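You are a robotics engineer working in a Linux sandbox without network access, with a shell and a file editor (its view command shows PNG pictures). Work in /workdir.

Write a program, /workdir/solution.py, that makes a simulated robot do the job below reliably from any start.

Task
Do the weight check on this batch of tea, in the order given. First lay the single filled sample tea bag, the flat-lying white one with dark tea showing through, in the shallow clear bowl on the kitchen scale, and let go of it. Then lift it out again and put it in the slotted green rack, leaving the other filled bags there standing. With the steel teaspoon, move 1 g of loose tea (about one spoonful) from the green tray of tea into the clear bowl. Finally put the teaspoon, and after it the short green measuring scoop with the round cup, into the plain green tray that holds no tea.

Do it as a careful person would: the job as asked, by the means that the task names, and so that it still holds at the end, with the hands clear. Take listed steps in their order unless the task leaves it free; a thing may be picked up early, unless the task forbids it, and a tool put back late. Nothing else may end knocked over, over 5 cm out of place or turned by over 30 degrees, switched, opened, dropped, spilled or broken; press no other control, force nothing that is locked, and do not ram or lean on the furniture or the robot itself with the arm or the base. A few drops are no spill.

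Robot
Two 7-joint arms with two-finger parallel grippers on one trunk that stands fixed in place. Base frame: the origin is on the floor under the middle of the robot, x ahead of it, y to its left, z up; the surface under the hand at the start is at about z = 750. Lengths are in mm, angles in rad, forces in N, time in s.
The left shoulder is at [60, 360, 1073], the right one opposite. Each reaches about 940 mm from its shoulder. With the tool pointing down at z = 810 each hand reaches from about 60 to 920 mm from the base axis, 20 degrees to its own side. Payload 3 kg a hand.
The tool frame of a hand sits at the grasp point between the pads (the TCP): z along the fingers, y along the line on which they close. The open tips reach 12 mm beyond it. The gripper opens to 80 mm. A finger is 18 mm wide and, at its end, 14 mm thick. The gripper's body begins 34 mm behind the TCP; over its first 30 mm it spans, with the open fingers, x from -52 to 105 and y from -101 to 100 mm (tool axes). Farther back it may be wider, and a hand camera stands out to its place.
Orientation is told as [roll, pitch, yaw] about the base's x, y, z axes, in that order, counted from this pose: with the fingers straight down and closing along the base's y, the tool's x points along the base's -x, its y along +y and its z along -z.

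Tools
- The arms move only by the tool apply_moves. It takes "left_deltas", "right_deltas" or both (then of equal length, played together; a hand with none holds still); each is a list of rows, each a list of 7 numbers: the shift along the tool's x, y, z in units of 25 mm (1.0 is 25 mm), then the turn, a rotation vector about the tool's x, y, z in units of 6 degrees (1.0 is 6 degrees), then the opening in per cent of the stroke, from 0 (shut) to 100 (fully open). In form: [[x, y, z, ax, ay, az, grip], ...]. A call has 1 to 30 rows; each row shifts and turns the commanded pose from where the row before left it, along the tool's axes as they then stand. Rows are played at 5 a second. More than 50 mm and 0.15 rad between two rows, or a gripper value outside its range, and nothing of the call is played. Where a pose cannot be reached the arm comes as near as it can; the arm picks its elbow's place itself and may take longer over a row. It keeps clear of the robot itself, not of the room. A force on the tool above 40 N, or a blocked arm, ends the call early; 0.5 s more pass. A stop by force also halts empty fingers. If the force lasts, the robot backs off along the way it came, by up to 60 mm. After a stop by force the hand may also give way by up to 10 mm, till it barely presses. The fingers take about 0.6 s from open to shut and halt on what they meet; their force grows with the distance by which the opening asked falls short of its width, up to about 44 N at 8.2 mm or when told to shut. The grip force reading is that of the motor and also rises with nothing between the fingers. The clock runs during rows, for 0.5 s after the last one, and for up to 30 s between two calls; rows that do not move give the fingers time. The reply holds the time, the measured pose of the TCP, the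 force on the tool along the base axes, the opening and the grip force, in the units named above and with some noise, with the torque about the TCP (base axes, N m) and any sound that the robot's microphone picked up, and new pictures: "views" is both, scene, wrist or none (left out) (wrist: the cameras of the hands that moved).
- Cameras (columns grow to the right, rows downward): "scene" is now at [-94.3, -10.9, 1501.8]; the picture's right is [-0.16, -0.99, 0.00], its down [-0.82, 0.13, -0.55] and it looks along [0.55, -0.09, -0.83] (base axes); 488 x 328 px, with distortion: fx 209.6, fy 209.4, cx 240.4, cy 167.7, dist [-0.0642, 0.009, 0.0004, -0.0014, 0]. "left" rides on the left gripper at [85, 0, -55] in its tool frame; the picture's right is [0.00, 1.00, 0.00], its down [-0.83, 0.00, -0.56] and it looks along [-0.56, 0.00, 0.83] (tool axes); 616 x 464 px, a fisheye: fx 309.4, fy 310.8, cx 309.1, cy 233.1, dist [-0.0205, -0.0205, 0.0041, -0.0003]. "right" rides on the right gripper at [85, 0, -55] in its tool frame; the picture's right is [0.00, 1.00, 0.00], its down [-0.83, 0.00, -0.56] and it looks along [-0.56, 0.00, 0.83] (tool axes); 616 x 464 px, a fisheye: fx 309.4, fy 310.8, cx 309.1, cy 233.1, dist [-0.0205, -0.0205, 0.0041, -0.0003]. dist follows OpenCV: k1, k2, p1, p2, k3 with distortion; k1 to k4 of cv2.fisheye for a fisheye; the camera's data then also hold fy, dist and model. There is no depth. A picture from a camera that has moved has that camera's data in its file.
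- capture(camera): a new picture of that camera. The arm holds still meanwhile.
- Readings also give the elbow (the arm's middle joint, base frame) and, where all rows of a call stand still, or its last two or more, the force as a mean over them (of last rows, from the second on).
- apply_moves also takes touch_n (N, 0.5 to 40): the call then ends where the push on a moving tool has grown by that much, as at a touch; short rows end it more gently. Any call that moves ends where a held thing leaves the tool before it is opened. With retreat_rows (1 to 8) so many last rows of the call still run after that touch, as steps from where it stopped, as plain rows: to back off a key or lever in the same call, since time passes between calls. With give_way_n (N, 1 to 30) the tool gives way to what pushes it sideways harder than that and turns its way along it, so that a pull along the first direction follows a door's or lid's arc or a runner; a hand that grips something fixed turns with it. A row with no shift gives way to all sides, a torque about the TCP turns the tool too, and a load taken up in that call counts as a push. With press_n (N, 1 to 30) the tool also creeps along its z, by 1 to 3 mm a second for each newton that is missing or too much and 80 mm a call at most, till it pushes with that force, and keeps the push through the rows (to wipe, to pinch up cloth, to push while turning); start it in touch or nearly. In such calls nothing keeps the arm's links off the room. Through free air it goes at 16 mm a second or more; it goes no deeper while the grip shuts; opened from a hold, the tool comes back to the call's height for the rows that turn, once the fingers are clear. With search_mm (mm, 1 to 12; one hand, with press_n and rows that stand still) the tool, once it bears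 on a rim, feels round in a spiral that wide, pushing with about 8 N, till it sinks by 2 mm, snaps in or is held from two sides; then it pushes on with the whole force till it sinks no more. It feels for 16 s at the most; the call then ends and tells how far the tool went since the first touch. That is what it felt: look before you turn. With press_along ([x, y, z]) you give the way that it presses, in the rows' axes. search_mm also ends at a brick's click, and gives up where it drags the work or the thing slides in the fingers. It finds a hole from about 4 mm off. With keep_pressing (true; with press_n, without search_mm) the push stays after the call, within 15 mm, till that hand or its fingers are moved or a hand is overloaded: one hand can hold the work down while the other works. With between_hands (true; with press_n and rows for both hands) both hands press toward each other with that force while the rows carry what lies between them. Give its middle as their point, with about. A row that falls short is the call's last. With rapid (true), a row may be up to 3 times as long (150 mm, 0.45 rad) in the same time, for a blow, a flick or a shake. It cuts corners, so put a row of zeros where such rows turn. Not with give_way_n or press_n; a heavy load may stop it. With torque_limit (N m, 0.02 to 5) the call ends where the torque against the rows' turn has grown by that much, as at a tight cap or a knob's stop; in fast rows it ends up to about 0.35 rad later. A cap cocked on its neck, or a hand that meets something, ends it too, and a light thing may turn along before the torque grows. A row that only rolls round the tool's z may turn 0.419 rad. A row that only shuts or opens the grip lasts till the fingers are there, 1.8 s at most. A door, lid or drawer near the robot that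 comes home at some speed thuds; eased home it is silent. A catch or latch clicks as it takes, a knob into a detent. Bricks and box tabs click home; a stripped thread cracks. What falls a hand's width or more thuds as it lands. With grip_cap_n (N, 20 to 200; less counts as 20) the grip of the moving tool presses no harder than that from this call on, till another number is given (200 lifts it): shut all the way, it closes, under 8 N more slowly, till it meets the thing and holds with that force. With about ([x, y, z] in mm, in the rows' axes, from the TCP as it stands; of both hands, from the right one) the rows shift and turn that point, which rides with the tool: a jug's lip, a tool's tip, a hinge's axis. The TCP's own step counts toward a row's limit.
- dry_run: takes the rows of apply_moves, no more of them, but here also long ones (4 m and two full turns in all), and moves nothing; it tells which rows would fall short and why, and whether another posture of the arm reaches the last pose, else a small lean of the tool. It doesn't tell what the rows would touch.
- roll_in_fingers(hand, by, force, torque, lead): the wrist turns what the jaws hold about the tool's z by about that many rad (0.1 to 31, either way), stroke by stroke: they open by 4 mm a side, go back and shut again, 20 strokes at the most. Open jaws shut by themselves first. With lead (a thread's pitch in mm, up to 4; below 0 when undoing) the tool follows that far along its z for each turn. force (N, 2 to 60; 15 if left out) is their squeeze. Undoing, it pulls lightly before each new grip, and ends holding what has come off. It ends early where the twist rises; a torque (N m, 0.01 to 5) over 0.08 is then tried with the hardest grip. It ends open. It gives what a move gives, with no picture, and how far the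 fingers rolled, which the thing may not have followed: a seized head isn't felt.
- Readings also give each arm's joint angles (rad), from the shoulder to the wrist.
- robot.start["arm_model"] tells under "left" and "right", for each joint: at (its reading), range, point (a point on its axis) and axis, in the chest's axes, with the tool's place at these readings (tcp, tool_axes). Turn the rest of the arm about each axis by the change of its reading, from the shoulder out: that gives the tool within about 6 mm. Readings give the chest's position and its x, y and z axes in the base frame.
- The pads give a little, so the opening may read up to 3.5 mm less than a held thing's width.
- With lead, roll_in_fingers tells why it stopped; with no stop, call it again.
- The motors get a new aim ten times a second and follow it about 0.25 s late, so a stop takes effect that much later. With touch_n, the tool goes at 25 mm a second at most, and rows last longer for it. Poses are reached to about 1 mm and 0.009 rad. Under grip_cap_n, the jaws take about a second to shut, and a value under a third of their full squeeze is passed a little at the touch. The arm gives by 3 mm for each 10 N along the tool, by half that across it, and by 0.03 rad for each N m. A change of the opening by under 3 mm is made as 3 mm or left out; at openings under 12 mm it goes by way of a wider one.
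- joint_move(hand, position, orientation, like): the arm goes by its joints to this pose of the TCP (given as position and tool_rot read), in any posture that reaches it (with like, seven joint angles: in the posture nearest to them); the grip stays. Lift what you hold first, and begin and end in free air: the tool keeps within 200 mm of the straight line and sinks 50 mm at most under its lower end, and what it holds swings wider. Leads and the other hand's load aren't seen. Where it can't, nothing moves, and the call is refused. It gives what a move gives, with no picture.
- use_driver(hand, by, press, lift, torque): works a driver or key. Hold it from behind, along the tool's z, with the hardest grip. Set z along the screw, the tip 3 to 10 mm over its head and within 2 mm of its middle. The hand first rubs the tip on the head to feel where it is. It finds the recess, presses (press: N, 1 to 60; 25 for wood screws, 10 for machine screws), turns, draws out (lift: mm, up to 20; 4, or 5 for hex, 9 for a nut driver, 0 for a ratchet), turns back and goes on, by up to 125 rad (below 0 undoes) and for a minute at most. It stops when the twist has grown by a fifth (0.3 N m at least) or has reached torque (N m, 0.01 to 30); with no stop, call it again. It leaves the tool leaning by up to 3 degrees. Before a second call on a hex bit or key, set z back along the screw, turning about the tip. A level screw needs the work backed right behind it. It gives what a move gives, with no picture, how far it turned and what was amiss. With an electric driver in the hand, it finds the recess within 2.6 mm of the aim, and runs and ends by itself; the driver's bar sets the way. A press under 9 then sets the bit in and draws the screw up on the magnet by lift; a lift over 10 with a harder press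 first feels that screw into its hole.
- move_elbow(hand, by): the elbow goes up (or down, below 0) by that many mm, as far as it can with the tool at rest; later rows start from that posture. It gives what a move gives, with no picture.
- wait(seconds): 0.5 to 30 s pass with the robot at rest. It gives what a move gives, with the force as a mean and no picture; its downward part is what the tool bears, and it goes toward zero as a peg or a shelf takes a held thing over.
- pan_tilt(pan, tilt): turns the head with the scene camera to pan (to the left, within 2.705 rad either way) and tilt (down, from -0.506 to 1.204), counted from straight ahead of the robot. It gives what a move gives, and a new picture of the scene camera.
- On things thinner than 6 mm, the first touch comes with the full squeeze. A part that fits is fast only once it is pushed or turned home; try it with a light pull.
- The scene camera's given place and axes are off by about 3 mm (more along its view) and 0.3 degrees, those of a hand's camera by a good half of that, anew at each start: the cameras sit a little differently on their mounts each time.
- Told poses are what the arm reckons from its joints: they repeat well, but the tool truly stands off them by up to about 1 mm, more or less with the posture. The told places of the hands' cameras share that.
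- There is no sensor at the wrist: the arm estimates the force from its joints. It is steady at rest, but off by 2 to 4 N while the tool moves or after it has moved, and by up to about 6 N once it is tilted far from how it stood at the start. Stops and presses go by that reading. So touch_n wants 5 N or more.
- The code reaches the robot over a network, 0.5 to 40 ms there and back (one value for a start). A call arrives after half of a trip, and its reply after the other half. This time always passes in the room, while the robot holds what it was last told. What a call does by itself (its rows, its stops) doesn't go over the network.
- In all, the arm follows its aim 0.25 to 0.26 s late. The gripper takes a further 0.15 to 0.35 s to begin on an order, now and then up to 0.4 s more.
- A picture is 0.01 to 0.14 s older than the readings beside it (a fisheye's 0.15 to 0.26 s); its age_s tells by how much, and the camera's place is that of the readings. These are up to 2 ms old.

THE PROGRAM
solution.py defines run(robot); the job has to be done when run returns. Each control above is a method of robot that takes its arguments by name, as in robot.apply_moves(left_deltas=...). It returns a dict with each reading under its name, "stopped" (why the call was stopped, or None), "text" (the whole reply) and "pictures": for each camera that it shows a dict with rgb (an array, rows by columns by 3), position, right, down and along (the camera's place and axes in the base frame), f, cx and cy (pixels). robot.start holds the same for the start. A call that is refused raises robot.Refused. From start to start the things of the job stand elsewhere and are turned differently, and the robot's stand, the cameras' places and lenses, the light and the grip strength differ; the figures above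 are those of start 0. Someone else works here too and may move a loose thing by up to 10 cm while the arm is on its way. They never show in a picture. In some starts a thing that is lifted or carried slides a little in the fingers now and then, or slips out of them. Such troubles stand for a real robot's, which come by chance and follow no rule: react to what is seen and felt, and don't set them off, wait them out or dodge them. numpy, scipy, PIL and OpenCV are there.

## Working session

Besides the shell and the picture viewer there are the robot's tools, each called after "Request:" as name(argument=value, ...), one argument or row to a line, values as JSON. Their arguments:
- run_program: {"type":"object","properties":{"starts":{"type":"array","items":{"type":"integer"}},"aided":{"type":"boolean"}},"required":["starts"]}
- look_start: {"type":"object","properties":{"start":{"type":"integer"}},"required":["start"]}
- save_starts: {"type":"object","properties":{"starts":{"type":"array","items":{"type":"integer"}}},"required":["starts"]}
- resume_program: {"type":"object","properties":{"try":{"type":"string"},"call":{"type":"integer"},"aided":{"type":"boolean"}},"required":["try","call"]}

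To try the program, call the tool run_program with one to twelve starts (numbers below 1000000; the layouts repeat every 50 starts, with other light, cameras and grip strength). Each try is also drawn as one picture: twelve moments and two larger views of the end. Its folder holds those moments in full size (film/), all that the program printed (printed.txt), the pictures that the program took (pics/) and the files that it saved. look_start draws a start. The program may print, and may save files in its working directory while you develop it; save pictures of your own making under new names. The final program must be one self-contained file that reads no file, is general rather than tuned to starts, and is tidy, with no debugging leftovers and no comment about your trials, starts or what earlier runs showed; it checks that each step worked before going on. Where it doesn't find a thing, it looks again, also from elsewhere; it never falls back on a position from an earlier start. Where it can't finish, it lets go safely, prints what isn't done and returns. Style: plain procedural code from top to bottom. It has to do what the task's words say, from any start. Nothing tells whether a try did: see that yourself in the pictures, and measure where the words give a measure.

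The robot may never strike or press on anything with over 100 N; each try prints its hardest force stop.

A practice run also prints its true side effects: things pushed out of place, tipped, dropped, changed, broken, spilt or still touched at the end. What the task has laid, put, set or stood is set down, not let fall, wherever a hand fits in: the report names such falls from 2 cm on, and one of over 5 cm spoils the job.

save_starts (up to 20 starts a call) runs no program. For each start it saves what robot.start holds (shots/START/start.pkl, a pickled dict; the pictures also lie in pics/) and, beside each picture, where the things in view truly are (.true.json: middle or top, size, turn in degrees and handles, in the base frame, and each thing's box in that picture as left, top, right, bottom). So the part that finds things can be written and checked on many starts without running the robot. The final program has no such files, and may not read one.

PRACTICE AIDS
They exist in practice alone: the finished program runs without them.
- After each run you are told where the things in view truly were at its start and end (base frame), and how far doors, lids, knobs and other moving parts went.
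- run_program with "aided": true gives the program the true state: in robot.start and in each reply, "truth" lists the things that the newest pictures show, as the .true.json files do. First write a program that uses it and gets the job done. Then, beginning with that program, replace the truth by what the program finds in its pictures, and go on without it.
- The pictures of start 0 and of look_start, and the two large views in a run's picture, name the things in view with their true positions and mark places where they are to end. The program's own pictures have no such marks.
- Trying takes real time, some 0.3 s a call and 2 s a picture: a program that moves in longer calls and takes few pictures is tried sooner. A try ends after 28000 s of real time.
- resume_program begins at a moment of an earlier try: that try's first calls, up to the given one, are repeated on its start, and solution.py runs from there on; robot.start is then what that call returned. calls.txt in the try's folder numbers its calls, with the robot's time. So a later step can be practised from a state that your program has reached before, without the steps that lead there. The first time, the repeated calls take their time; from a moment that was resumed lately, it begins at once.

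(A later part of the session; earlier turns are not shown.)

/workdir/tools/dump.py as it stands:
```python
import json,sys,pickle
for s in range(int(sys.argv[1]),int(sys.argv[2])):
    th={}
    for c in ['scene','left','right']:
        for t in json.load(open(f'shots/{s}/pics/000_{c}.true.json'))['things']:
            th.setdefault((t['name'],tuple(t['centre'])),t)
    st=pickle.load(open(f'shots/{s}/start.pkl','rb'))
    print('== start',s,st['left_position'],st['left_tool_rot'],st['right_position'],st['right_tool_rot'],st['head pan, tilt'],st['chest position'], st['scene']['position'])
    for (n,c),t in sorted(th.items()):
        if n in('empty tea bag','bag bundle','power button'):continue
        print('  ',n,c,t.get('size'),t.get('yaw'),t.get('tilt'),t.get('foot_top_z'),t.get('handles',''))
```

View /workdir/view/a.png

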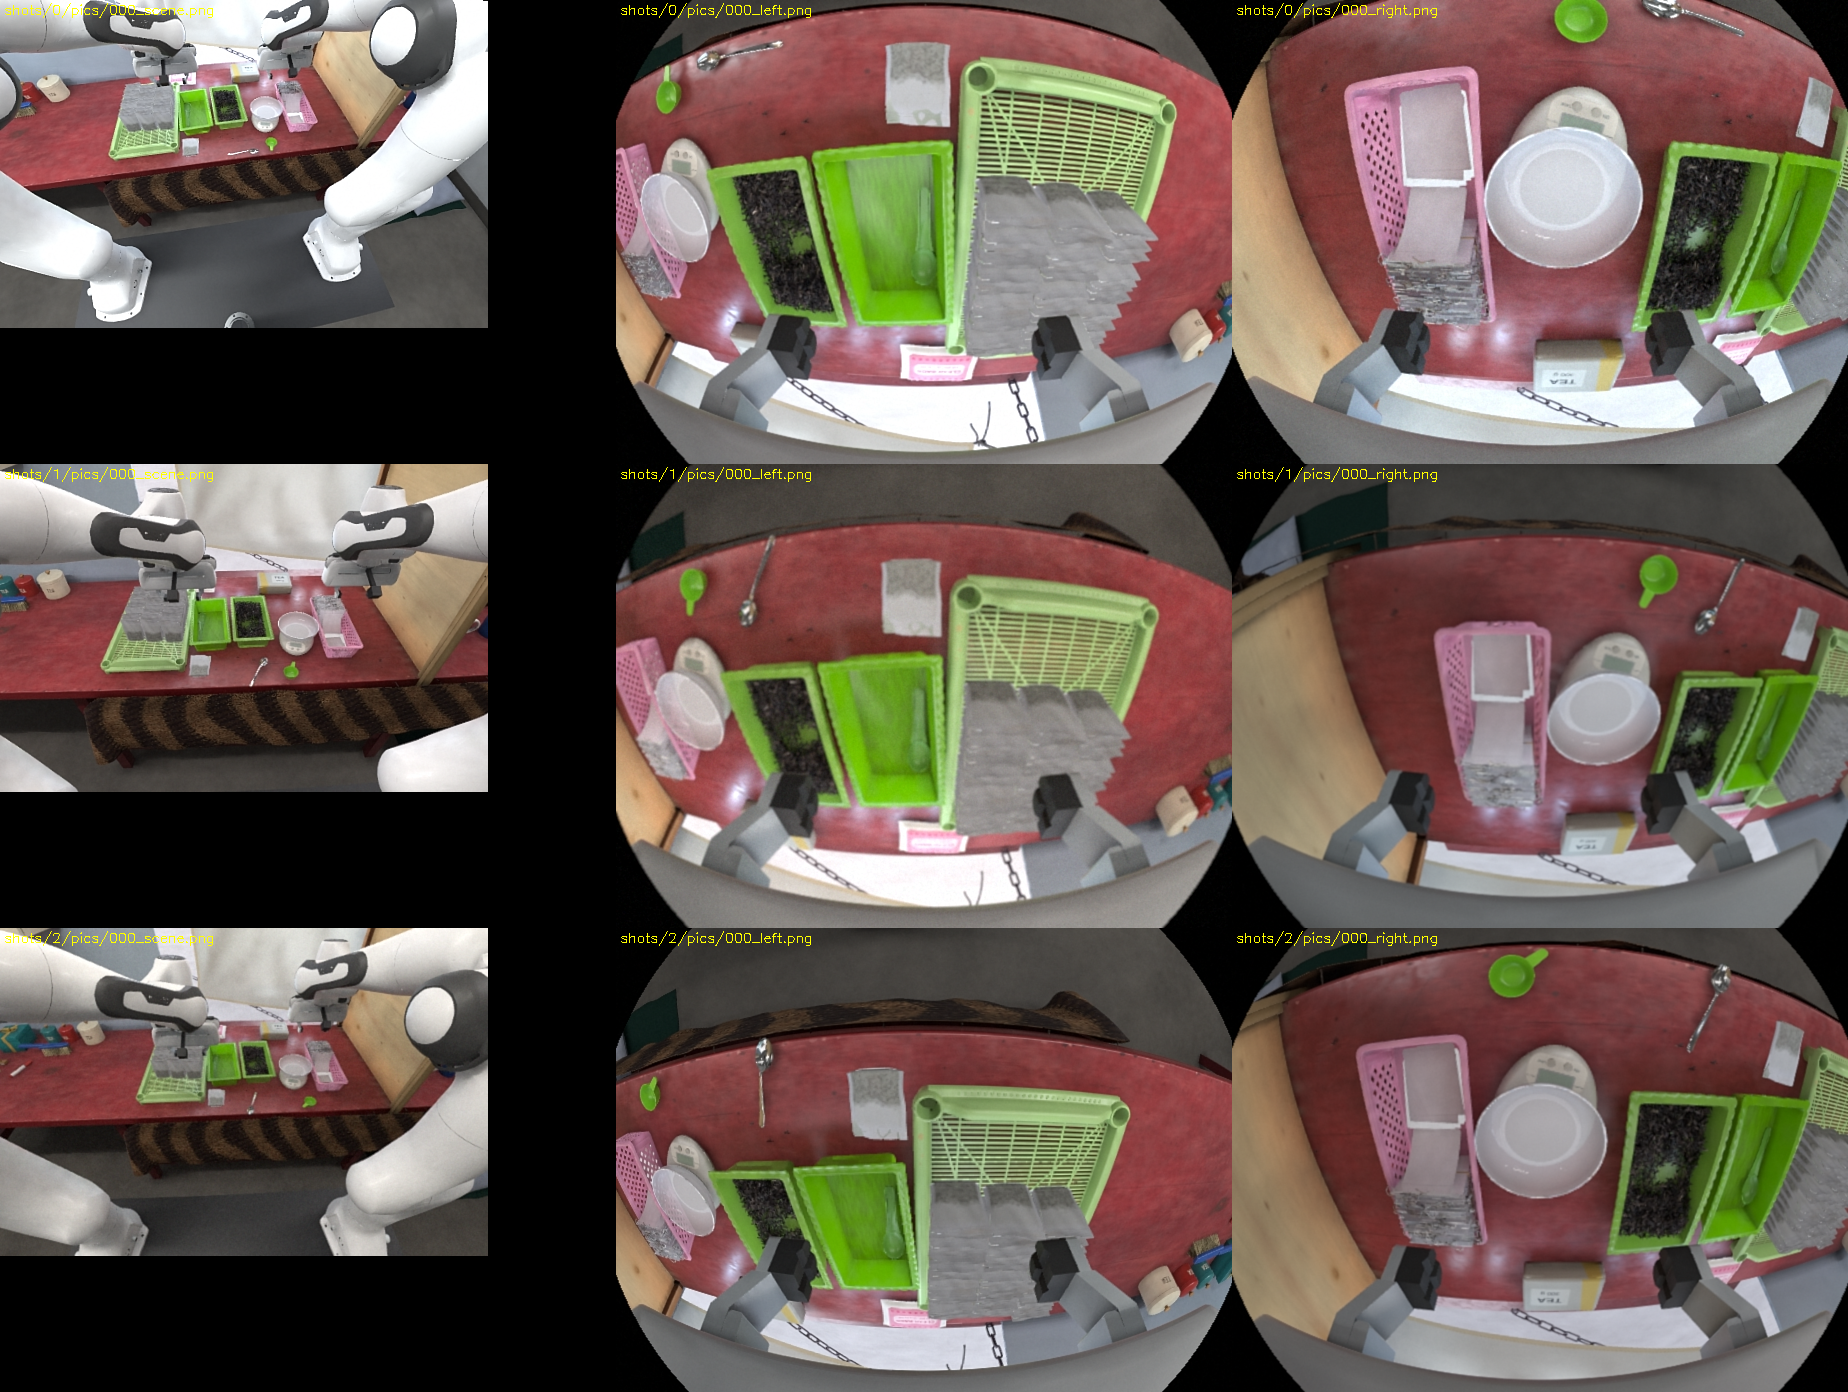

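```bash
cd /workdir; sed -i "s/st\['scene'\]/st['pictures']['scene']/" tools/dump.py; python3 tools/dump.py 0 20 | cut -c1-200
```

```text
== start 0 [583.7, 125.5, 1065.3] [-0.002, -0.002, 0.0] [614.5, -289.0, 1030.9] [0.0, 0.0, 0.0] [-0.157, 0.986] [-0.0, 0.0, 1073.0] [ -94.3  -10.9 1501.8]
   bright green tray (741.0, 86.0, 780.0) [155.0, 289.0, 60.0] -87.0 0 [750.0, 810.0] 
   filled tea bag (653.0, 223.0, 825.0) [72.0, 16.0, 100.0] -89.0 0 [775.0, 875.0] 
   kitchen scale (656.0, -258.0, 766.0) [136.0, 176.0, 32.0] -105.0 0 [750.0, 782.0] 
   measuring scoop (485.0, -246.0, 763.0) [74.0, 51.0, 25.0] 167.0 0 [750.0, 775.0] 
   pink basket (697.0, -412.0, 786.0) [136.0, 312.0, 73.0] -91.0 0 [750.0, 823.0] 
   sample tea bag (540.0, 117.0, 757.0) [72.0, 16.0, 100.0] -90.0 93 [746.0, 768.0] 
   slotted rack (751.0, 315.0, 781.0) [302.0, 494.0, 63.0] -90.0 0 [750.0, 813.0] 
   tare button (589.0, -251.0, 772.0) None None None None [[589.0, -251.0, 774.0]]
   tea tray (752.0, -80.0, 780.0) [155.0, 289.0, 60.0] -88.0 0 [750.0, 810.0] 
   teaspoon (469.0, -115.0, 757.0) [140.0, 29.0, 14.0] -93.0 0 [750.0, 764.0] [[470.0, -96.0, 757.0]]
   weighing bowl (679.0, -264.0, 801.0) [159.0, 159.0, 38.0] -90.0 0 [782.0, 820.0] 
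== start 1 [566.6, 134.0, 1076.9] [0.002, -0.002, -0.003] [551.9, -354.0, 1083.9] [0.0, 0.0, 0.0] [-0.037, 0.74] [0.2, 0.1, 1073.1] [ -80.8   -3.  1520.7]
   bright green tray (791.0, 86.0, 780.0) [155.0, 289.0, 60.0] -87.0 0 [750.0, 810.0] 
   filled tea bag (703.0, 223.0, 825.0) [72.0, 16.0, 100.0] -89.0 0 [775.0, 875.0] 
   filled tea bag (710.0, 299.0, 825.0) [72.0, 16.0, 100.0] -89.0 0 [775.0, 875.0] 
   filled tea bag (723.0, 223.0, 825.0) [72.0, 17.0, 101.0] -90.0 0 [775.0, 876.0] 
   filled tea bag (740.0, 223.0, 824.0) [72.0, 16.0, 99.0] -89.0 0 [775.0, 874.0] 
   filled tea bag (757.0, 222.0, 826.0) [72.0, 16.0, 103.0] -90.0 0 [775.0, 878.0] 
   measuring scoop (542.0, -210.0, 763.0) [74.0, 51.0, 25.0] -22.0 0 [750.0, 775.0] 
   sample tea bag (590.0, 117.0, 757.0) [72.0, 16.0, 100.0] -90.0 93 [746.0, 768.0] 
   slotted rack (801.0, 315.0, 781.0) [302.0, 494.0, 63.0] -90.0 0 [750.0, 813.0] 
   tare button (639.0, -251.0, 772.0) None None None None [[639.0, -251.0, 774.0]]
   tea tray (802.0, -80.0, 780.0) [155.0, 289.0, 60.0] -89.0 0 [750.0, 810.0] 
   teaspoon (552.0, -93.0, 757.0) [140.0, 29.0, 14.0] -29.0 0 [750.0, 764.0] [[535.0, -84.0, 757.0]]
   weighing bowl (729.0, -264.0, 801.0) [159.0, 159.0, 38.0] -90.0 0 [782.0, 820.0] 
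== start 2 [511.8, 127.6, 1068.5] [0.0, 0.0, 0.0] [622.9, -310.6, 1078.6] [0.001, 0.0, 0.0] [-0.051, 0.834] [-0.0, 0.1, 1073.0] [ -85.2   -4.  1513.1]
   bright green tray (791.0, 36.0, 780.0) [155.0, 289.0, 60.0] -87.0 0 [750.0, 810.0] 
   filled tea bag (703.0, 173.0, 825.0) [72.0, 16.0, 100.0] -89.0 0 [775.0, 875.0] 
   filled tea bag (710.0, 249.0, 825.0) [72.0, 16.0, 100.0] -89.0 0 [775.0, 875.0] 
   filled tea bag (723.0, 173.0, 825.0) [72.0, 17.0, 101.0] -90.0 0 [775.0, 876.0] 
   filled tea bag (740.0, 173.0, 824.0) [72.0, 16.0, 99.0] -89.0 0 [775.0, 874.0] 
   kitchen scale (706.0, -308.0, 766.0) [136.0, 176.0, 32.0] -105.0 0 [750.0, 782.0] 
   measuring scoop (526.0, -337.0, 763.0) [74.0, 51.0, 25.0] 128.0 0 [750.0, 775.0] 
   sample tea bag (590.0, 67.0, 757.0) [72.0, 16.0, 100.0] -90.0 93 [746.0, 768.0] 
   slotted rack (801.0, 265.0, 781.0) [302.0, 494.0, 63.0] -90.0 0 [750.0, 813.0] 
   tare button (639.0, -301.0, 772.0) None None None None [[639.0, -301.0, 774.0]]
   tea tray (802.0, -130.0, 780.0) [155.0, 289.0, 60.0] -89.0 0 [750.0, 810.0] 
   teaspoon (551.0, -95.0, 757.0) [140.0, 29.0, 14.0] 163.0 0 [750.0, 764.0] [[570.0, -101.0, 757.0]]
   weighing bowl (729.0, -314.0, 801.0) [159.0, 159.0, 38.0] -90.0 0 [782.0, 820.0] 
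== start 3 [480.3, 68.9, 1045.4] [0.0, 0.0, 0.0] [574.6, -312.4, 1120.7] [0.0, 0.0, 0.0] [-0.089, 0.829] [0.1, -0.0, 1073.0] [ -85.1   -7.  1513.5]
   bright green tray (691.0, 36.0, 780.0) [155.0, 289.0, 60.0] -87.0 0 [750.0, 810.0] 
   filled tea bag (603.0, 173.0, 825.0) [72.0, 16.0, 100.0] -89.0 0 [775.0, 875.0] 
   filled tea bag (610.0, 250.0, 825.0) [72.0, 16.0, 100.0] -89.0 0 [775.0, 875.0] 
   filled tea bag (623.0, 174.0, 825.0) [72.0, 17.0, 101.0] -90.0 0 [775.0, 876.0] 
   filled tea bag (627.0, 249.0, 826.0) [72.0, 16.0, 102.0] -91.0 0 [775.0, 877.0] 
   filled tea bag (640.0, 173.0, 824.0) [72.0, 16.0, 99.0] -89.0 0 [775.0, 874.0] 
   filled tea bag (647.0, 249.0, 824.0) [72.0, 18.0, 99.0] -89.0 0 [775.0, 874.0] 
   filled tea bag (657.0, 172.0, 826.0) [72.0, 16.0, 103.0] -90.0 0 [775.0, 878.0] 
   filled tea bag (678.0, 173.0, 825.0) [72.0, 16.0, 101.0] -91.0 0 [775.0, 876.0] 
   filled tea bag (695.0, 173.0, 825.0) [72.0, 16.0, 101.0] -90.0 0 [775.0, 876.0] 
   measuring scoop (461.0, -320.0, 763.0) [74.0, 51.0, 25.0] 92.0 0 [750.0, 775.0] 
   sample tea bag (490.0, 67.0, 757.0) [72.0, 16.0, 100.0] -90.0 93 [746.0, 768.0] 
   slotted rack (701.0, 265.0, 781.0) [302.0, 494.0, 63.0] -90.0 0 [750.0, 813.0] 
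   tea tray (702.0, -130.0, 780.0) [155.0, 289.0, 60.0] -88.0 0 [750.0, 810.0] 
   teaspoon (432.0, -69.0, 757.0) [140.0, 29.0, 14.0] 101.0 0 [750.0, 764.0] [[436.0, -88.0, 757.0]]
   weighing bowl (629.0, -314.0, 801.0) [159.0, 159.0, 38.0] -90.0 0 [782.0, 820.0] 
== start 4 [555.4, 122.0, 1082.9] [0.0, 0.0, -0.002] [564.4, -364.1, 1134.7] [0.0, 0.0, 0.0] [-0.141, 0.906] [-0.1, -0.2, 1073.0] [ -89.5  -10.7 1507.6]
   bright green tray (741.0, -14.0, 780.0) [155.0, 289.0, 60.0] -87.0 0 [750.0, 810.0] 
   filled tea bag (653.0, 123.0, 825.0) [72.0, 16.0, 100.0] -89.0 0 [775.0, 875.0] 
   filled tea bag (660.0, 200.0, 825.0) [72.0, 16.0, 100.0] -89.0 0 [775.0, 875.0] 
   filled tea bag (673.0, 124.0, 825.0) [72.0, 17.0, 101.0] -90.0 0 [775.0, 876.0] 
   filled tea bag (677.0, 199.0, 826.0) [72.0, 16.0, 102.0] -91.0 0 [775.0, 877.0] 
   filled tea bag (690.0, 123.0, 824.0) [72.0, 16.0, 99.0] -89.0 0 [775.0, 874.0] 
   filled tea bag (697.0, 199.0, 824.0) [72.0, 18.0, 99.0] -89.0 0 [775.0, 874.0] 
   filled tea bag (707.0, 122.0, 826.0) [72.0, 16.0, 103.0] -90.0 0 [775.0, 878.0] 
   filled tea bag (715.0, 197.0, 825.0) [72.0, 16.0, 100.0] -89.0 0 [775.0, 875.0] 
   filled tea bag (728.0, 123.0, 825.0) [72.0, 16.0, 101.0] -91.0 0 [775.0, 876.0] 
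   measuring scoop (479.0, -360.0, 763.0) [74.0, 51.0, 25.0] 37.0 0 [750.0, 775.0] 
   sample tea bag (540.0, 17.0, 757.0) [72.0, 16.0, 100.0] -90.0 93 [746.0, 768.0] 
   slotted rack (751.0, 215.0, 781.0) [302.0, 494.0, 63.0] -90.0 0 [750.0, 813.0] 
   tea tray (752.0, -180.0, 780.0) [155.0, 289.0, 60.0] -88.0 0 [750.0, 810.0] 
   teaspoon (505.0, -115.0, 757.0) [140.0, 29.0, 14.0] 3.0 0 [750.0, 764.0] [[486.0, -116.0, 757.0]]
   weighing bowl (679.0, -364.0, 801.0) [159.0, 159.0, 38.0] -90.0 0 [782.0, 820.0] 
== start 5 [655.8, 118.9, 1111.4] [0.0, 0.0, 0.0] [459.2, -374.4, 1123.7] [0.0, 0.0, 0.0] [-0.274, 0.895] [-0.1, -0.3, 1073.1] [ -91.   -20.5 1508.4]
   bright green tray (791.0, -14.0, 780.0) [155.0, 289.0, 60.0] -87.0 0 [750.0, 810.0] 
   filled tea bag (703.0, 123.0, 825.0) [72.0, 16.0, 100.0] -89.0 0 [775.0, 875.0] 
   filled tea bag (710.0, 200.0, 825.0) [72.0, 16.0, 100.0] -89.0 0 [775.0, 875.0] 
   filled tea bag (723.0, 124.0, 825.0) [72.0, 17.0, 101.0] -90.0 0 [775.0, 876.0] 
   filled tea bag (727.0, 199.0, 826.0) [72.0, 16.0, 102.0] -91.0 0 [775.0, 877.0] 
   filled tea bag (740.0, 123.0, 824.0) [72.0, 16.0, 99.0] -89.0 0 [775.0, 874.0] 
   filled tea bag (747.0, 199.0, 824.0) [72.0, 18.0, 99.0] -89.0 0 [775.0, 874.0] 
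   filled tea bag (757.0, 122.0, 826.0) [72.0, 16.0, 103.0] -90.0 0 [775.0, 878.0] 
   filled tea bag (765.0, 197.0, 825.0) [72.0, 16.0, 100.0] -89.0 0 [775.0, 875.0] 
   filled tea bag (778.0, 123.0, 825.0) [72.0, 16.0, 101.0] -91.0 0 [775.0, 876.0] 
   measuring scoop (524.0, -446.0, 763.0) [74.0, 51.0, 25.0] -120.0 0 [750.0, 775.0] 
   sample tea bag (590.0, 17.0, 757.0) [72.0, 16.0, 100.0] -90.0 93 [746.0, 768.0] 
   slotted rack (801.0, 215.0, 781.0) [302.0, 494.0, 63.0] -90.0 0 [750.0, 813.0] 
   tea tray (802.0, -180.0, 780.0) [155.0, 289.0, 60.0] -88.0 0 [750.0, 810.0] 
   teaspoon (552.0, -153.0, 757.0) [140.0, 29.0, 14.0] 122.0 0 [750.0, 764.0] [[562.0, -169.0, 757.0]]
   weighing bowl (729.0, -364.0, 801.0) [159.0, 159.0, 38.0] -90.0 0 [782.0, 820.0] 
== start 6 [541.2, 111.3, 1101.5] [0.0, 0.0, 0.0] [503.8, -257.1, 1073.4] [0.0, 0.0, 0.0] [0.091, 0.833] [0.1, 0.0, 1073.0] [ -85.3    7.1 1513.2]
   bright green tray (741.0, 36.0, 780.0) [155.0, 289.0, 60.0] -87.0 0 [750.0, 810.0] 
   filled tea bag (653.0, 173.0, 825.0) [72.0, 16.0, 100.0] -89.0 0 [775.0, 875.0] 
   filled tea bag (660.0, 249.0, 825.0) [72.0, 16.0, 100.0] -89.0 0 [775.0, 875.0] 
   filled tea bag (673.0, 173.0, 825.0) [72.0, 17.0, 101.0] -90.0 0 [775.0, 876.0] 
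   filled tea bag (677.0, 248.0, 826.0) [72.0, 16.0, 102.0] -91.0 0 [775.0, 877.0] 
   filled tea bag (690.0, 173.0, 824.0) [72.0, 16.0, 99.0] -89.0 0 [775.0, 874.0] 
   filled tea bag (707.0, 172.0, 826.0) [72.0, 16.0, 103.0] -90.0 0 [775.0, 878.0] 
   kitchen scale (656.0, -308.0, 766.0) [136.0, 176.0, 32.0] -105.0 0 [750.0, 782.0] 
   measuring scoop (476.0, -275.0, 763.0) [74.0, 51.0, 25.0] -108.0 0 [750.0, 775.0] 
   sample tea bag (540.0, 67.0, 757.0) [72.0, 16.0, 100.0] -90.0 93 [746.0, 768.0] 
   slotted rack (751.0, 265.0, 781.0) [302.0, 494.0, 63.0] -90.0 0 [750.0, 813.0] 
   tare button (589.0, -301.0, 772.0) None None None None [[589.0, -301.0, 774.0]]
   tea tray (752.0, -130.0, 780.0) [155.0, 289.0, 60.0] -89.0 0 [750.0, 810.0] 
   teaspoon (469.0, -72.0, 757.0) [140.0, 29.0, 14.0] 98.0 0 [750.0, 764.0] [[472.0, -91.0, 757.0]]
   weighing bowl (679.0, -314.0, 801.0) [159.0, 159.0, 38.0] -90.0 0 [782.0, 820.0] 
== start 7 [640.5, 177.6, 1119.0] [0.0, 0.0, 0.0] [505.7, -376.0, 1132.0] [0.0, 0.0, 0.0] [0.072, 0.918] [-0.2, 0.1, 1073.0] [ -89.7    5.3 1506.6]
   bright green tray (691.0, 36.0, 780.0) [155.0, 289.0, 60.0] -87.0 0 [750.0, 810.0] 
   filled tea bag (603.0, 173.0, 825.0) [72.0, 16.0, 100.0] -89.0 0 [775.0, 875.0] 
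   filled tea bag (623.0, 174.0, 825.0) [72.0, 17.0, 101.0] -90.0 0 [775.0, 876.0] 
   filled tea bag (627.0, 249.0, 826.0) [72.0, 16.0, 102.0] -91.0 0 [775.0, 877.0] 
   filled tea bag (640.0, 173.0, 824.0) [72.0, 16.0, 99.0] -89.0 0 [775.0, 874.0] 
   filled tea bag (647.0, 249.0, 824.0) [72.0, 18.0, 99.0] -89.0 0 [775.0, 874.0] 
   filled tea bag (657.0, 172.0, 826.0) [72.0, 16.0, 103.0] -90.0 0 [775.0, 878.0] 
   filled tea bag (678.0, 173.0, 825.0) [72.0, 16.0, 101.0] -91.0 0 [775.0, 876.0] 
   filled tea bag (695.0, 173.0, 825.0) [72.0, 16.0, 101.0] -90.0 0 [775.0, 876.0] 
   filled tea bag (717.0, 174.0, 824.0) [72.0, 20.0, 98.0] -91.0 0 [775.0, 873.0] 
   measuring scoop (451.0, -335.0, 763.0) [74.0, 51.0, 25.0] 69.0 0 [750.0, 775.0] 
   sample tea bag (490.0, 67.0, 757.0) [72.0, 16.0, 100.0] -90.0 93 [746.0, 768.0] 
   slotted rack (701.0, 265.0, 781.0) [302.0, 494.0, 63.0] -90.0 0 [750.0, 813.0] 
   tea tray (702.0, -130.0, 780.0) [155.0, 289.0, 60.0] -88.0 0 [750.0, 810.0] 
   teaspoon (504.0, -53.0, 757.0) [140.0, 29.0, 14.0] 88.0 0 [750.0, 764.0] [[503.0, -72.0, 757.0]]
   weighing bowl (629.0, -314.0, 801.0) [159.0, 159.0, 38.0] -90.0 0 [782.0, 820.0] 
== start 8 [579.8, 95.8, 1120.8] [0.0, 0.0, 0.0] [568.9, -393.9, 1048.9] [0.0, 0.002, 0.0] [0.061, 0.637] [0.0, 0.0, 1073.2] [ -76.9    5.3 1529.6]
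   bright green tray (741.0, 36.0, 780.0) [155.0, 289.0, 60.0] -87.0 0 [750.0, 810.0] 
   measuring scoop (485.0, -387.0, 763.0) [74.0, 51.0, 25.0] -99.0 0 [750.0, 775.0] 
   pink basket (697.0, -463.0, 786.0) [136.0, 312.0, 73.0] -91.0 0 [750.0, 823.0] 
   sample tea bag (540.0, 67.0, 757.0) [72.0, 16.0, 100.0] -90.0 93 [746.0, 768.0] 
   slotted rack (751.0, 265.0, 781.0) [302.0, 494.0, 63.0] -90.0 0 [750.0, 813.0] 
   tare button (589.0, -301.0, 772.0) None None None None [[589.0, -301.0, 774.0]]
   tea tray (752.0, -130.0, 780.0) [155.0, 289.0, 60.0] -89.0 0 [750.0, 810.0] 
   teaspoon (510.0, -243.0, 757.0) [140.0, 29.0, 14.0] 92.0 0 [750.0, 764.0] [[511.0, -262.0, 757.0]]
   weighing bowl (679.0, -314.0, 801.0) [159.0, 159.0, 38.0] -90.0 0 [782.0, 820.0] 
== start 9 [530.8, 108.5, 1090.4] [0.0, -0.002, 0.0] [540.9, -273.0, 1029.6] [0.0, 0.002, -0.002] [-0.059, 0.845] [0.0, 0.1, 1073.0] [ -85.7   -4.5 1512.3]
   bright green tray (741.0, 36.0, 780.0) [155.0, 289.0, 60.0] -87.0 0 [750.0, 810.0] 
   filled tea bag (653.0, 173.0, 825.0) [72.0, 16.0, 100.0] -89.0 0 [775.0, 875.0] 
   filled tea bag (673.0, 173.0, 825.0) [72.0, 17.0, 101.0] -90.0 0 [775.0, 876.0] 
   filled tea bag (690.0, 173.0, 824.0) [72.0, 16.0, 99.0] -89.0 0 [775.0, 874.0] 
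   kitchen scale (656.0, -308.0, 766.0) [136.0, 176.0, 32.0] -105.0 0 [750.0, 782.0] 
   measuring scoop (482.0, -243.0, 763.0) [74.0, 51.0, 25.0] -68.0 0 [750.0, 775.0] 
   sample tea bag (540.0, 67.0, 757.0) [72.0, 16.0, 100.0] -90.0 93 [746.0, 768.0] 
   slotted rack (751.0, 265.0, 781.0) [302.0, 494.0, 63.0] -90.0 0 [750.0, 813.0] 
   tare button (589.0, -301.0, 772.0) None None None None [[589.0, -301.0, 774.0]]
   tea tray (752.0, -130.0, 780.0) [155.0, 289.0, 60.0] -89.0 0 [750.0, 810.0] 
   teaspoon (465.0, -55.0, 757.0) [140.0, 29.0, 14.0] -98.0 0 [750.0, 764.0] [[468.0, -36.0, 757.0]]
   weighing bowl (679.0, -314.0, 801.0) [159.0, 159.0, 38.0] -90.0 0 [782.0, 820.0] 
== start 10 [601.8, 167.7, 1099.8] [0.0, 0.0, -0.002] [477.1, -298.4, 1135.6] [0.0, -0.002, 0.001] [-0.042, 0.698] [-0.1, -0.2, 1072.9] [ -79.1   -3.7 1524.3]
   bright green tray (691.0, 86.0, 780.0) [155.0, 289.0, 60.0] -87.0 0 [750.0, 810.0] 
   filled tea bag (603.0, 223.0, 825.0) [72.0, 16.0, 100.0] -89.0 0 [775.0, 875.0] 
   filled tea bag (610.0, 299.0, 825.0) [72.0, 16.0, 100.0] -89.0 0 [775.0, 875.0] 
   filled tea bag (623.0, 223.0, 825.0) [72.0, 17.0, 101.0] -90.0 0 [775.0, 876.0] 
   filled tea bag (627.0, 299.0, 826.0) [72.0, 16.0, 102.0] -91.0 0 [775.0, 877.0] 
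   filled tea bag (640.0, 223.0, 824.0) [72.0, 16.0, 99.0] -89.0 0 [775.0, 874.0] 
   filled tea bag (657.0, 222.0, 826.0) [72.0, 16.0, 103.0] -90.0 0 [775.0, 878.0] 
   filled tea bag (678.0, 223.0, 825.0) [72.0, 16.0, 101.0] -91.0 0 [775.0, 876.0] 
   filled tea bag (695.0, 223.0, 825.0) [72.0, 16.0, 101.0] -90.0 0 [775.0, 876.0] 
   filled tea bag (717.0, 223.0, 824.0) [72.0, 20.0, 98.0] -91.0 0 [775.0, 873.0] 
   measuring scoop (431.0, -358.0, 763.0) [74.0, 51.0, 25.0] -152.0 0 [750.0, 775.0] 
   sample tea bag (490.0, 117.0, 757.0) [72.0, 16.0, 100.0] -90.0 93 [746.0, 768.0] 
   slotted rack (701.0, 315.0, 781.0) [302.0, 494.0, 63.0] -90.0 0 [750.0, 813.0] 
   tea tray (702.0, -80.0, 780.0) [155.0, 289.0, 60.0] -89.0 0 [750.0, 810.0] 
   teaspoon (422.0, -78.0, 757.0) [140.0, 29.0, 14.0] -85.0 0 [750.0, 764.0] [[420.0, -59.0, 757.0]]
   weighing bowl (629.0, -264.0, 801.0) [159.0, 159.0, 38.0] -90.0 0 [782.0, 820.0] 
== start 11 [521.3, 109.2, 1073.2] [0.0, 0.0, -0.002] [592.3, -300.4, 1111.1] [-0.002, 0.0, 0.002] [0.031, 0.915] [-0.0, -0.2, 1073.0] [ -89.3    2.3 1506.9]
   bright green tray (691.0, 36.0, 780.0) [155.0, 289.0, 60.0] -87.0 0 [750.0, 810.0] 
   filled tea bag (603.0, 173.0, 825.0) [72.0, 16.0, 100.0] -89.0 0 [775.0, 875.0] 
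   filled tea bag (610.0, 249.0, 825.0) [72.0, 16.0, 100.0] -89.0 0 [775.0, 875.0] 
   filled tea bag (623.0, 173.0, 825.0) [72.0, 17.0, 101.0] -90.0 0 [775.0, 876.0] 
   filled tea bag (627.0, 249.0, 826.0) [72.0, 16.0, 102.0] -91.0 0 [775.0, 877.0] 
   filled tea bag (640.0, 173.0, 824.0) [72.0, 16.0, 99.0] -89.0 0 [775.0, 874.0] 
   filled tea bag (648.0, 249.0, 824.0) [72.0, 18.0, 99.0] -89.0 0 [775.0, 874.0] 
   filled tea bag (657.0, 172.0, 826.0) [72.0, 16.0, 103.0] -90.0 0 [775.0, 878.0] 
   filled tea bag (678.0, 173.0, 825.0) [72.0, 16.0, 101.0] -91.0 0 [775.0, 876.0] 
   filled tea bag (695.0, 173.0, 825.0) [72.0, 16.0, 101.0] -90.0 0 [775.0, 876.0] 
   measuring scoop (447.0, -302.0, 763.0) [74.0, 51.0, 25.0] -103.0 0 [750.0, 775.0] 
   sample tea bag (490.0, 67.0, 757.0) [72.0, 16.0, 100.0] -90.0 93 [746.0, 768.0] 
   slotted rack (701.0, 265.0, 781.0) [302.0, 494.0, 63.0] -90.0 0 [750.0, 813.0] 
   tea tray (702.0, -130.0, 780.0) [155.0, 289.0, 60.0] -89.0 0 [750.0, 810.0] 
   teaspoon (454.0, -58.0, 757.0) [140.0, 29.0, 14.0] -48.0 0 [750.0, 764.0] [[441.0, -44.0, 757.0]]
   weighing bowl (629.0, -314.0, 801.0) [159.0, 159.0, 38.0] -90.0 0 [782.0, 820.0] 
== start 12 [569.1, 156.4, 1136.9] [0.0, 0.0, 0.0] [500.8, -365.5, 1095.2] [0.0, 0.0, 0.0] [0.042, 0.627] [0.0, -0.0, 1073.0] [ -76.5    3.7 1530.4]
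   bright green tray (791.0, 36.0, 780.0) [155.0, 289.0, 60.0] -87.0 0 [750.0, 810.0] 
   filled tea bag (703.0, 173.0, 825.0) [72.0, 16.0, 100.0] -89.0 0 [775.0, 875.0] 
   filled tea bag (710.0, 250.0, 825.0) [72.0, 16.0, 100.0] -89.0 0 [775.0, 875.0] 
   filled tea bag (723.0, 174.0, 825.0) [72.0, 17.0, 101.0] -90.0 0 [775.0, 876.0] 
   filled tea bag (727.0, 249.0, 826.0) [72.0, 16.0, 102.0] -91.0 0 [775.0, 877.0] 
   filled tea bag (740.0, 173.0, 824.0) [72.0, 16.0, 99.0] -89.0 0 [775.0, 874.0] 
   filled tea bag (757.0, 172.0, 826.0) [72.0, 16.0, 103.0] -90.0 0 [775.0, 878.0] 
   measuring scoop (541.0, -479.0, 763.0) [74.0, 51.0, 25.0] 101.0 0 [750.0, 775.0] 
   sample tea bag (590.0, 67.0, 757.0) [72.0, 16.0, 100.0] -90.0 93 [746.0, 768.0] 
   slotted rack (801.0, 265.0, 781.0) [302.0, 494.0, 63.0] -90.0 0 [750.0, 813.0] 
   tare button (639.0, -301.0, 772.0) None None None None [[639.0, -301.0, 774.0]]
   tea tray (802.0, -130.0, 780.0) [155.0, 289.0, 60.0] -88.0 0 [750.0, 810.0] 
   teaspoon (582.0, -112.0, 757.0) [140.0, 29.0, 14.0] -76.0 0 [750.0, 764.0] [[577.0, -93.0, 757.0]]
   weighing bowl (729.0, -314.0, 801.0) [159.0, 159.0, 38.0] -90.0 0 [782.0, 820.0] 
== start 13 [405.7, 62.5, 1093.9] [0.0, 0.0, 0.0] [493.0, -255.7, 1054.9] [0.0, -0.001, 0.002] [0.093, 0.621] [0.1, -0.2, 1073.1] [ -76.7    8.2 1530.9]
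   bright green tray (791.0, 36.0, 780.0) [155.0, 289.0, 60.0] -87.0 0 [750.0, 810.0] 
   filled tea bag (703.0, 173.0, 825.0) [72.0, 16.0, 100.0] -89.0 0 [775.0, 875.0] 
   filled tea bag (723.0, 173.0, 825.0) [72.0, 17.0, 101.0] -90.0 0 [775.0, 876.0] 
   kitchen scale (706.0, -308.0, 766.0) [136.0, 176.0, 32.0] -105.0 0 [750.0, 782.0] 
   measuring scoop (537.0, -387.0, 763.0) [74.0, 51.0, 25.0] 89.0 0 [750.0, 775.0] 
   pink basket (747.0, -463.0, 786.0) [136.0, 312.0, 73.0] -91.0 0 [750.0, 823.0] 
   sample tea bag (590.0, 67.0, 757.0) [72.0, 16.0, 100.0] -90.0 93 [746.0, 768.0] 
   slotted rack (801.0, 265.0, 781.0) [302.0, 494.0, 63.0] -90.0 0 [750.0, 813.0] 
   tare button (639.0, -301.0, 772.0) None None None None [[639.0, -301.0, 774.0]]
   tea tray (802.0, -130.0, 780.0) [155.0, 289.0, 60.0] -89.0 0 [750.0, 810.0] 
   teaspoon (522.0, -157.0, 757.0) [140.0, 29.0, 14.0] -83.0 0 [750.0, 764.0] [[520.0, -138.0, 757.0]]
   weighing bowl (729.0, -314.0, 801.0) [159.0, 159.0, 38.0] -90.0 0 [782.0, 820.0] 
== start 14 [658.9, 217.2, 1098.3] [0.0, 0.0, 0.0] [519.3, -271.7, 1043.0] [0.0, -0.002, 0.0] [0.005, 0.689] [0.0, -0.1, 1073.0] [-7.8700e+01  4.0000e-01  1.5249e+03]
   bright green tray (691.0, 86.0, 780.0) [155.0, 289.0, 60.0] -87.0 0 [750.0, 810.0] 
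   filled tea bag (623.0, 224.0, 825.0) [72.0, 17.0, 101.0] -90.0 0 [775.0, 876.0] 
   filled tea bag (640.0, 223.0, 824.0) [72.0, 16.0, 99.0] -89.0 0 [775.0, 874.0] 
   filled tea bag (657.0, 222.0, 826.0) [72.0, 16.0, 103.0] -90.0 0 [775.0, 878.0] 
   filled tea bag (678.0, 223.0, 825.0) [72.0, 16.0, 101.0] -91.0 0 [775.0, 876.0] 
   filled tea bag (695.0, 223.0, 825.0) [72.0, 16.0, 101.0] -90.0 0 [775.0, 876.0] 
   filled tea bag (717.0, 224.0, 824.0) [72.0, 20.0, 98.0] -91.0 0 [775.0, 873.0] 
   kitchen scale (606.0, -258.0, 766.0) [136.0, 176.0, 32.0] -105.0 0 [750.0, 782.0] 
   measuring scoop (446.0, -210.0, 763.0) [74.0, 51.0, 25.0] 175.0 0 [750.0, 775.0] 
   sample tea bag (490.0, 117.0, 757.0) [72.0, 16.0, 100.0] -90.0 93 [746.0, 768.0] 
   slotted rack (701.0, 315.0, 781.0) [302.0, 494.0, 63.0] -90.0 0 [750.0, 813.0] 
   tare button (539.0, -251.0, 772.0) None None None None [[539.0, -251.0, 774.0]]
   tea tray (702.0, -80.0, 780.0) [155.0, 289.0, 60.0] -88.0 0 [750.0, 810.0] 
   teaspoon (450.0, -13.0, 757.0) [140.0, 29.0, 14.0] 143.0 0 [750.0, 764.0] [[466.0, -25.0, 757.0]]
   weighing bowl (629.0, -264.0, 801.0) [159.0, 159.0, 38.0] -90.0 0 [782.0, 820.0] 
== start 15 [406.7, 59.3, 1105.0] [-0.002, 0.0, 0.002] [556.9, -405.1, 1109.4] [0.0, 0.0, 0.0] [0.101, 0.92] [-0.1, 0.1, 1072.9] [ -90.     7.5 1506.5]
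   bright green tray (741.0, -14.0, 780.0) [155.0, 289.0, 60.0] -87.0 0 [750.0, 810.0] 
   kitchen scale (656.0, -358.0, 766.0) [136.0, 176.0, 32.0] -105.0 0 [750.0, 782.0] 
   measuring scoop (478.0, -410.0, 763.0) [74.0, 51.0, 25.0] -48.0 0 [750.0, 775.0] 
   pink basket (697.0, -512.0, 786.0) [136.0, 312.0, 73.0] -91.0 0 [750.0, 823.0] 
   sample tea bag (540.0, 17.0, 757.0) [72.0, 16.0, 100.0] -90.0 93 [746.0, 768.0] 
   slotted rack (751.0, 215.0, 781.0) [302.0, 494.0, 63.0] -90.0 0 [750.0, 813.0] 
   tare button (589.0, -351.0, 772.0) None None None None [[589.0, -351.0, 774.0]]
   tea tray (752.0, -180.0, 780.0) [155.0, 289.0, 60.0] -88.0 0 [750.0, 810.0] 
   teaspoon (486.0, -220.0, 757.0) [140.0, 29.0, 14.0] 58.0 0 [750.0, 764.0] [[476.0, -237.0, 757.0]]
   weighing bowl (679.0, -364.0, 801.0) [159.0, 159.0, 38.0] -90.0 0 [782.0, 820.0] 
== start 16 [614.8, 128.7, 1097.0] [0.0, 0.0, 0.002] [455.4, -350.7, 1082.0] [0.0, 0.0, 0.0] [-0.105, 0.822] [0.0, 0.3, 1073.1] [ -84.9   -8.3 1514.1]
   bright green tray (691.0, 36.0, 780.0) [155.0, 289.0, 60.0] -87.0 0 [750.0, 810.0] 
   filled tea bag (603.0, 173.0, 825.0) [72.0, 16.0, 100.0] -89.0 0 [775.0, 875.0] 
   filled tea bag (610.0, 250.0, 825.0) [72.0, 16.0, 100.0] -89.0 0 [775.0, 875.0] 
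   filled tea bag (623.0, 174.0, 825.0) [72.0, 17.0, 101.0] -90.0 0 [775.0, 876.0] 
   filled tea bag (627.0, 249.0, 826.0) [72.0, 16.0, 102.0] -91.0 0 [775.0, 877.0] 
   filled tea bag (640.0, 173.0, 824.0) [72.0, 16.0, 99.0] -89.0 0 [775.0, 874.0] 
   filled tea bag (657.0, 172.0, 826.0) [72.0, 16.0, 103.0] -90.0 0 [775.0, 878.0] 
   filled tea bag (678.0, 173.0, 825.0) [72.0, 16.0, 101.0] -91.0 0 [775.0, 876.0] 
   filled tea bag (695.0, 173.0, 825.0) [72.0, 16.0, 101.0] -90.0 0 [775.0, 876.0] 
   filled tea bag (717.0, 174.0, 824.0) [72.0, 20.0, 98.0] -91.0 0 [775.0, 873.0] 
   measuring scoop (450.0, -332.0, 763.0) [74.0, 51.0, 25.0] -90.0 0 [750.0, 775.0] 
   sample tea bag (490.0, 67.0, 757.0) [72.0, 16.0, 100.0] -90.0 93 [746.0, 768.0] 
   slotted rack (701.0, 265.0, 781.0) [302.0, 494.0, 63.0] -90.0 0 [750.0, 813.0] 
   tea tray (702.0, -130.0, 780.0) [155.0, 289.0, 60.0] -88.0 0 [750.0, 810.0] 
   teaspoon (444.0, -133.0, 757.0) [140.0, 29.0, 14.0] -173.0 0 [750.0, 764.0] [[463.0, -130.0, 757.0]]
   weighing bowl (629.0, -314.0, 801.0) [159.0, 159.0, 38.0] -90.0 0 [782.0, 820.0] 
== start 17 [618.0, 199.0, 1067.5] [0.0, 0.0, 0.0] [556.0, -303.1, 1045.3] [0.0, 0.0, -0.002] [-0.143, 0.724] [-0.1, 0.0, 1072.9] [ -80.8  -12.  1522.2]
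   bright green tray (741.0, 86.0, 780.0) [155.0, 289.0, 60.0] -87.0 0 [750.0, 810.0] 
   filled tea bag (653.0, 223.0, 825.0) [72.0, 16.0, 100.0] -89.0 0 [775.0, 875.0] 
   filled tea bag (660.0, 300.0, 825.0) [72.0, 16.0, 100.0] -89.0 0 [775.0, 875.0] 
   filled tea bag (673.0, 224.0, 825.0) [72.0, 17.0, 101.0] -90.0 0 [775.0, 876.0] 
   filled tea bag (677.0, 299.0, 826.0) [72.0, 16.0, 102.0] -91.0 0 [775.0, 877.0] 
   filled tea bag (690.0, 223.0, 824.0) [72.0, 16.0, 99.0] -89.0 0 [775.0, 874.0] 
   filled tea bag (707.0, 222.0, 826.0) [72.0, 16.0, 103.0] -90.0 0 [775.0, 878.0] 
   filled tea bag (728.0, 223.0, 825.0) [72.0, 16.0, 101.0] -91.0 0 [775.0, 876.0] 
   measuring scoop (478.0, -450.0, 763.0) [74.0, 51.0, 25.0] -51.0 0 [750.0, 775.0] 
   sample tea bag (540.0, 117.0, 757.0) [72.0, 16.0, 100.0] -90.0 93 [746.0, 768.0] 
   slotted rack (751.0, 315.0, 781.0) [302.0, 494.0, 63.0] -90.0 0 [750.0, 813.0] 
   tare button (589.0, -251.0, 772.0) None None None None [[589.0, -251.0, 774.0]]
   tea tray (752.0, -80.0, 780.0) [155.0, 289.0, 60.0] -88.0 0 [750.0, 810.0] 
   teaspoon (505.0, -158.0, 757.0) [140.0, 29.0, 14.0] 86.0 0 [750.0, 764.0] [[504.0, -177.0, 757.0]]
   weighing bowl (679.0, -264.0, 801.0) [159.0, 159.0, 38.0] -90.0 0 [782.0, 820.0] 
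== start 18 [409.0, 32.7, 1065.4] [0.0, 0.0, 0.0] [496.9, -388.3, 1121.9] [0.0, 0.0, 0.0] [-0.124, 0.674] [0.1, 0.1, 1073.0] [ -78.7  -10.6 1526.4]
   bright green tray (691.0, -14.0, 780.0) [155.0, 289.0, 60.0] -87.0 0 [750.0, 810.0] 
   filled tea bag (603.0, 123.0, 825.0) [72.0, 16.0, 100.0] -89.0 0 [775.0, 875.0] 
   filled tea bag (610.0, 200.0, 825.0) [72.0, 16.0, 100.0] -89.0 0 [775.0, 875.0] 
   filled tea bag (623.0, 124.0, 825.0) [72.0, 17.0, 101.0] -90.0 0 [775.0, 876.0] 
   filled tea bag (627.0, 199.0, 826.0) [72.0, 16.0, 102.0] -91.0 0 [775.0, 877.0] 
   filled tea bag (640.0, 123.0, 824.0) [72.0, 16.0, 99.0] -89.0 0 [775.0, 874.0] 
   filled tea bag (657.0, 122.0, 826.0) [72.0, 16.0, 103.0] -90.0 0 [775.0, 878.0] 
   kitchen scale (606.0, -358.0, 766.0) [136.0, 176.0, 32.0] -105.0 0 [750.0, 782.0] 
   measuring scoop (439.0, -522.0, 763.0) [74.0, 51.0, 25.0] -66.0 0 [750.0, 775.0] 
   sample tea bag (490.0, 17.0, 757.0) [72.0, 16.0, 100.0] -90.0 93 [746.0, 768.0] 
   slotted rack (701.0, 215.0, 781.0) [302.0, 494.0, 63.0] -90.0 0 [750.0, 813.0] 
   tare button (539.0, -351.0, 772.0) None None None None [[539.0, -351.0, 774.0]]
   tea tray (702.0, -180.0, 780.0) [155.0, 289.0, 60.0] -88.0 0 [750.0, 810.0] 
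   teaspoon (443.0, -277.0, 757.0) [140.0, 29.0, 14.0] -104.0 0 [750.0, 764.0] [[448.0, -258.0, 757.0]]
   weighing bowl (629.0, -364.0, 801.0) [159.0, 159.0, 38.0] -90.0 0 [782.0, 820.0] 
== start 19 [404.8, 68.9, 1100.7] [0.0, 0.002, 0.0] [575.8, -344.1, 1098.1] [0.0, 0.0, 0.0] [0.11, 0.813] [0.0, 0.0, 1073.0] [ -84.5    8.7 1514.7]
   bright green tray (791.0, -14.0, 780.0) [155.0, 289.0, 60.0] -87.0 0 [750.0, 810.0] 
   kitchen scale (706.0, -358.0, 766.0) [136.0, 176.0, 32.0] -105.0 0 [750.0, 782.0] 
   measuring scoop (524.0, -323.0, 763.0) [74.0, 51.0, 25.0] 109.0 0 [750.0, 775.0] 
   pink basket (747.0, -513.0, 786.0) [136.0, 312.0, 73.0] -91.0 0 [750.0, 823.0] 
   sample tea bag (590.0, 17.0, 757.0) [72.0, 16.0, 100.0] -90.0 93 [746.0, 768.0] 
   slotted rack (801.0, 215.0, 781.0) [302.0, 494.0, 63.0] -90.0 0 [750.0, 813.0] 
   tare button (639.0, -351.0, 772.0) None None None None [[639.0, -351.0, 774.0]]
   tea tray (802.0, -180.0, 780.0) [155.0, 289.0, 60.0] -89.0 0 [750.0, 810.0] 
   teaspoon (543.0, -162.0, 757.0) [140.0, 29.0, 14.0] 4.0 0 [750.0, 764.0] [[524.0, -164.0, 757.0]]
   weighing bowl (729.0, -364.0, 801.0) [159.0, 159.0, 38.0] -90.0 0 [782.0, 820.0] 
```

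```bash
cd /workdir; mkdir -p dev; cat > dev/lib0.py <<'E'
import numpy as np, cv2, pickle, time
from scipy.spatial.transform import Rotation as Rot
np.set_printoptions(precision=1, suppress=True)
DOWN = np.diag([-1.0, 1.0, -1.0])
class S: pass
def rx(a): return Rot.from_euler('x', a, degrees=True).as_matrix()
def ry(a): return Rot.from_euler('y', a, degrees=True).as_matrix()
def rz(a): return Rot.from_euler('z', a, degrees=True).as_matrix()
def tool(yaw=0, pitch=0, roll=0): return rz(yaw) @ ry(pitch) @ rx(roll) @ DOWN
def init(robot):
    S.robot = robot; S.last = robot.start; S.n = 0
    S.cmd = {h: pose(h) for h in ('left', 'right')}
    S.grip = {h: min(100, S.last[h + '_opening'] / 0.8) for h in ('left', 'right')}
def pose(h):
    return np.array(S.last[h + '_position'], float), Rot.from_euler('xyz', S.last[h + '_tool_rot']).as_matrix() @ DOWN
def rows_to(p0, R0, p1, R1, g, step=35, turn=7):
    rv = Rot.from_matrix(R0.T @ R1).as_rotvec()
    n = int(max(1, np.ceil(np.linalg.norm(p1 - p0) / step), np.ceil(np.degrees(np.linalg.norm(rv)) / turn)))
    out = []
    for i in range(n):
        R = R0 @ Rot.from_rotvec(rv * i / n).as_matrix()
        out.append([*(R.T @ (p1 - p0) / n / 25), *(np.degrees(rv) / n / 6), g])
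    return out
def path(h, pts, grip=None, step=35, turn=7, hold=0, **kw):
    if grip is not None: S.grip[h] = grip / 0.8
    p, R = S.cmd[h]; rows = []
    for q, Q in pts:
        q = p if q is None else np.array(q, float); Q = R if Q is None else Q
        rows += rows_to(p, R, q, Q, S.grip[h], step, turn); p, R = q, Q
    rows += [[0] * 6 + [S.grip[h]]] * hold
    rows = [[float(v) for v in r] for r in rows]
    for i in range(0, len(rows), 30):
        S.last = S.robot.apply_moves(**{h + '_deltas': rows[i:i + 30]}, **kw)
        if S.last['stopped']:
            print('STOP', S.last['stopped']); S.cmd[h] = pose(h); return False
    S.cmd[h] = (p, R)
    return True
def go(h, p=None, R=None, **kw): return path(h, [(p, R)], **kw)
def show(h, tag=''):
    p, R = pose(h); q, Q = S.cmd[h]
    print(tag, 't', S.last['t'], h, p, 'err', p - q, np.degrees(Rot.from_matrix(R @ Q.T).as_rotvec()), 'F', S.last[h + '_force'], 'open', S.last[h + '_opening'], S.last[h + '_finger_force'])
def snap(c, name=None):
    r = S.robot.capture(camera=c); pic = r['pictures'][c]
    S.n += 1
    d = dict(pic); d['truth'] = r.get('truth'); d['last'] = {k: v for k, v in S.last.items() if k not in ('pictures', 'truth')}
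    pickle.dump(d, open(f'p{S.n:02d}_{name or c}.pkl', 'wb'))
    S.truth = r.get('truth')
    return pic
def true(name, tr=None):
    tr = tr or S.robot.start['truth']
    if isinstance(tr, dict): tr = tr.get('things', tr)
    for t in tr:
        if t['name'] == name: return t
E
cat > dev/e1.py <<'E'
def run(robot):
    init(robot)
    print(type(robot.start['truth']), str(robot.start['truth'])[:600])
    go('right', [500, -115, 850], tool(0)); show('right'); print(S.last['text'])
    snap('right', 'spoon')
    go('right', [520, -246, 830], tool(0)); show('right'); snap('right', 'scoop')
    go('right', [520, -246, 880], tool(0))
    go('right', [640, -255, 860], tool(0)); show('right'); snap('right', 'scale')
    go('right', [720, -264, 880], tool(0, 15)); show('right'); snap('right', 'bowl')
    go('right', [740, -80, 860], tool(0)); show('right'); snap('right', 'tea')
    go('right', [800, -80, 860], tool(0, 20)); show('right'); snap('right', 'tea2')
    go('right', [600, -250, 950], tool(0))
    go('left', [540, 117, 850], tool(0)); show('left'); snap('left', 'bag')
    go('left', [540, 280, 900], tool(0)); show('left'); snap('left', 'rack')
    go('left', [760, 70, 920], tool(0, 10)); show('left'); snap('left', 'tray')
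    go('left', [500, 100, 950], tool(0))
    go('left', [470, 70, 830], tool(90, 0)); show('left'); snap('left', 'bagside')
    go('left', [450, 150, 950], tool(90, 0))
    go('left', [500, 50, 950], tool(-90, -30)); show('left'); snap('left', 'otherhand')
    snap('scene')
E
cat dev/lib0.py dev/e1.py > solution.py
```

```text
(no output)
```

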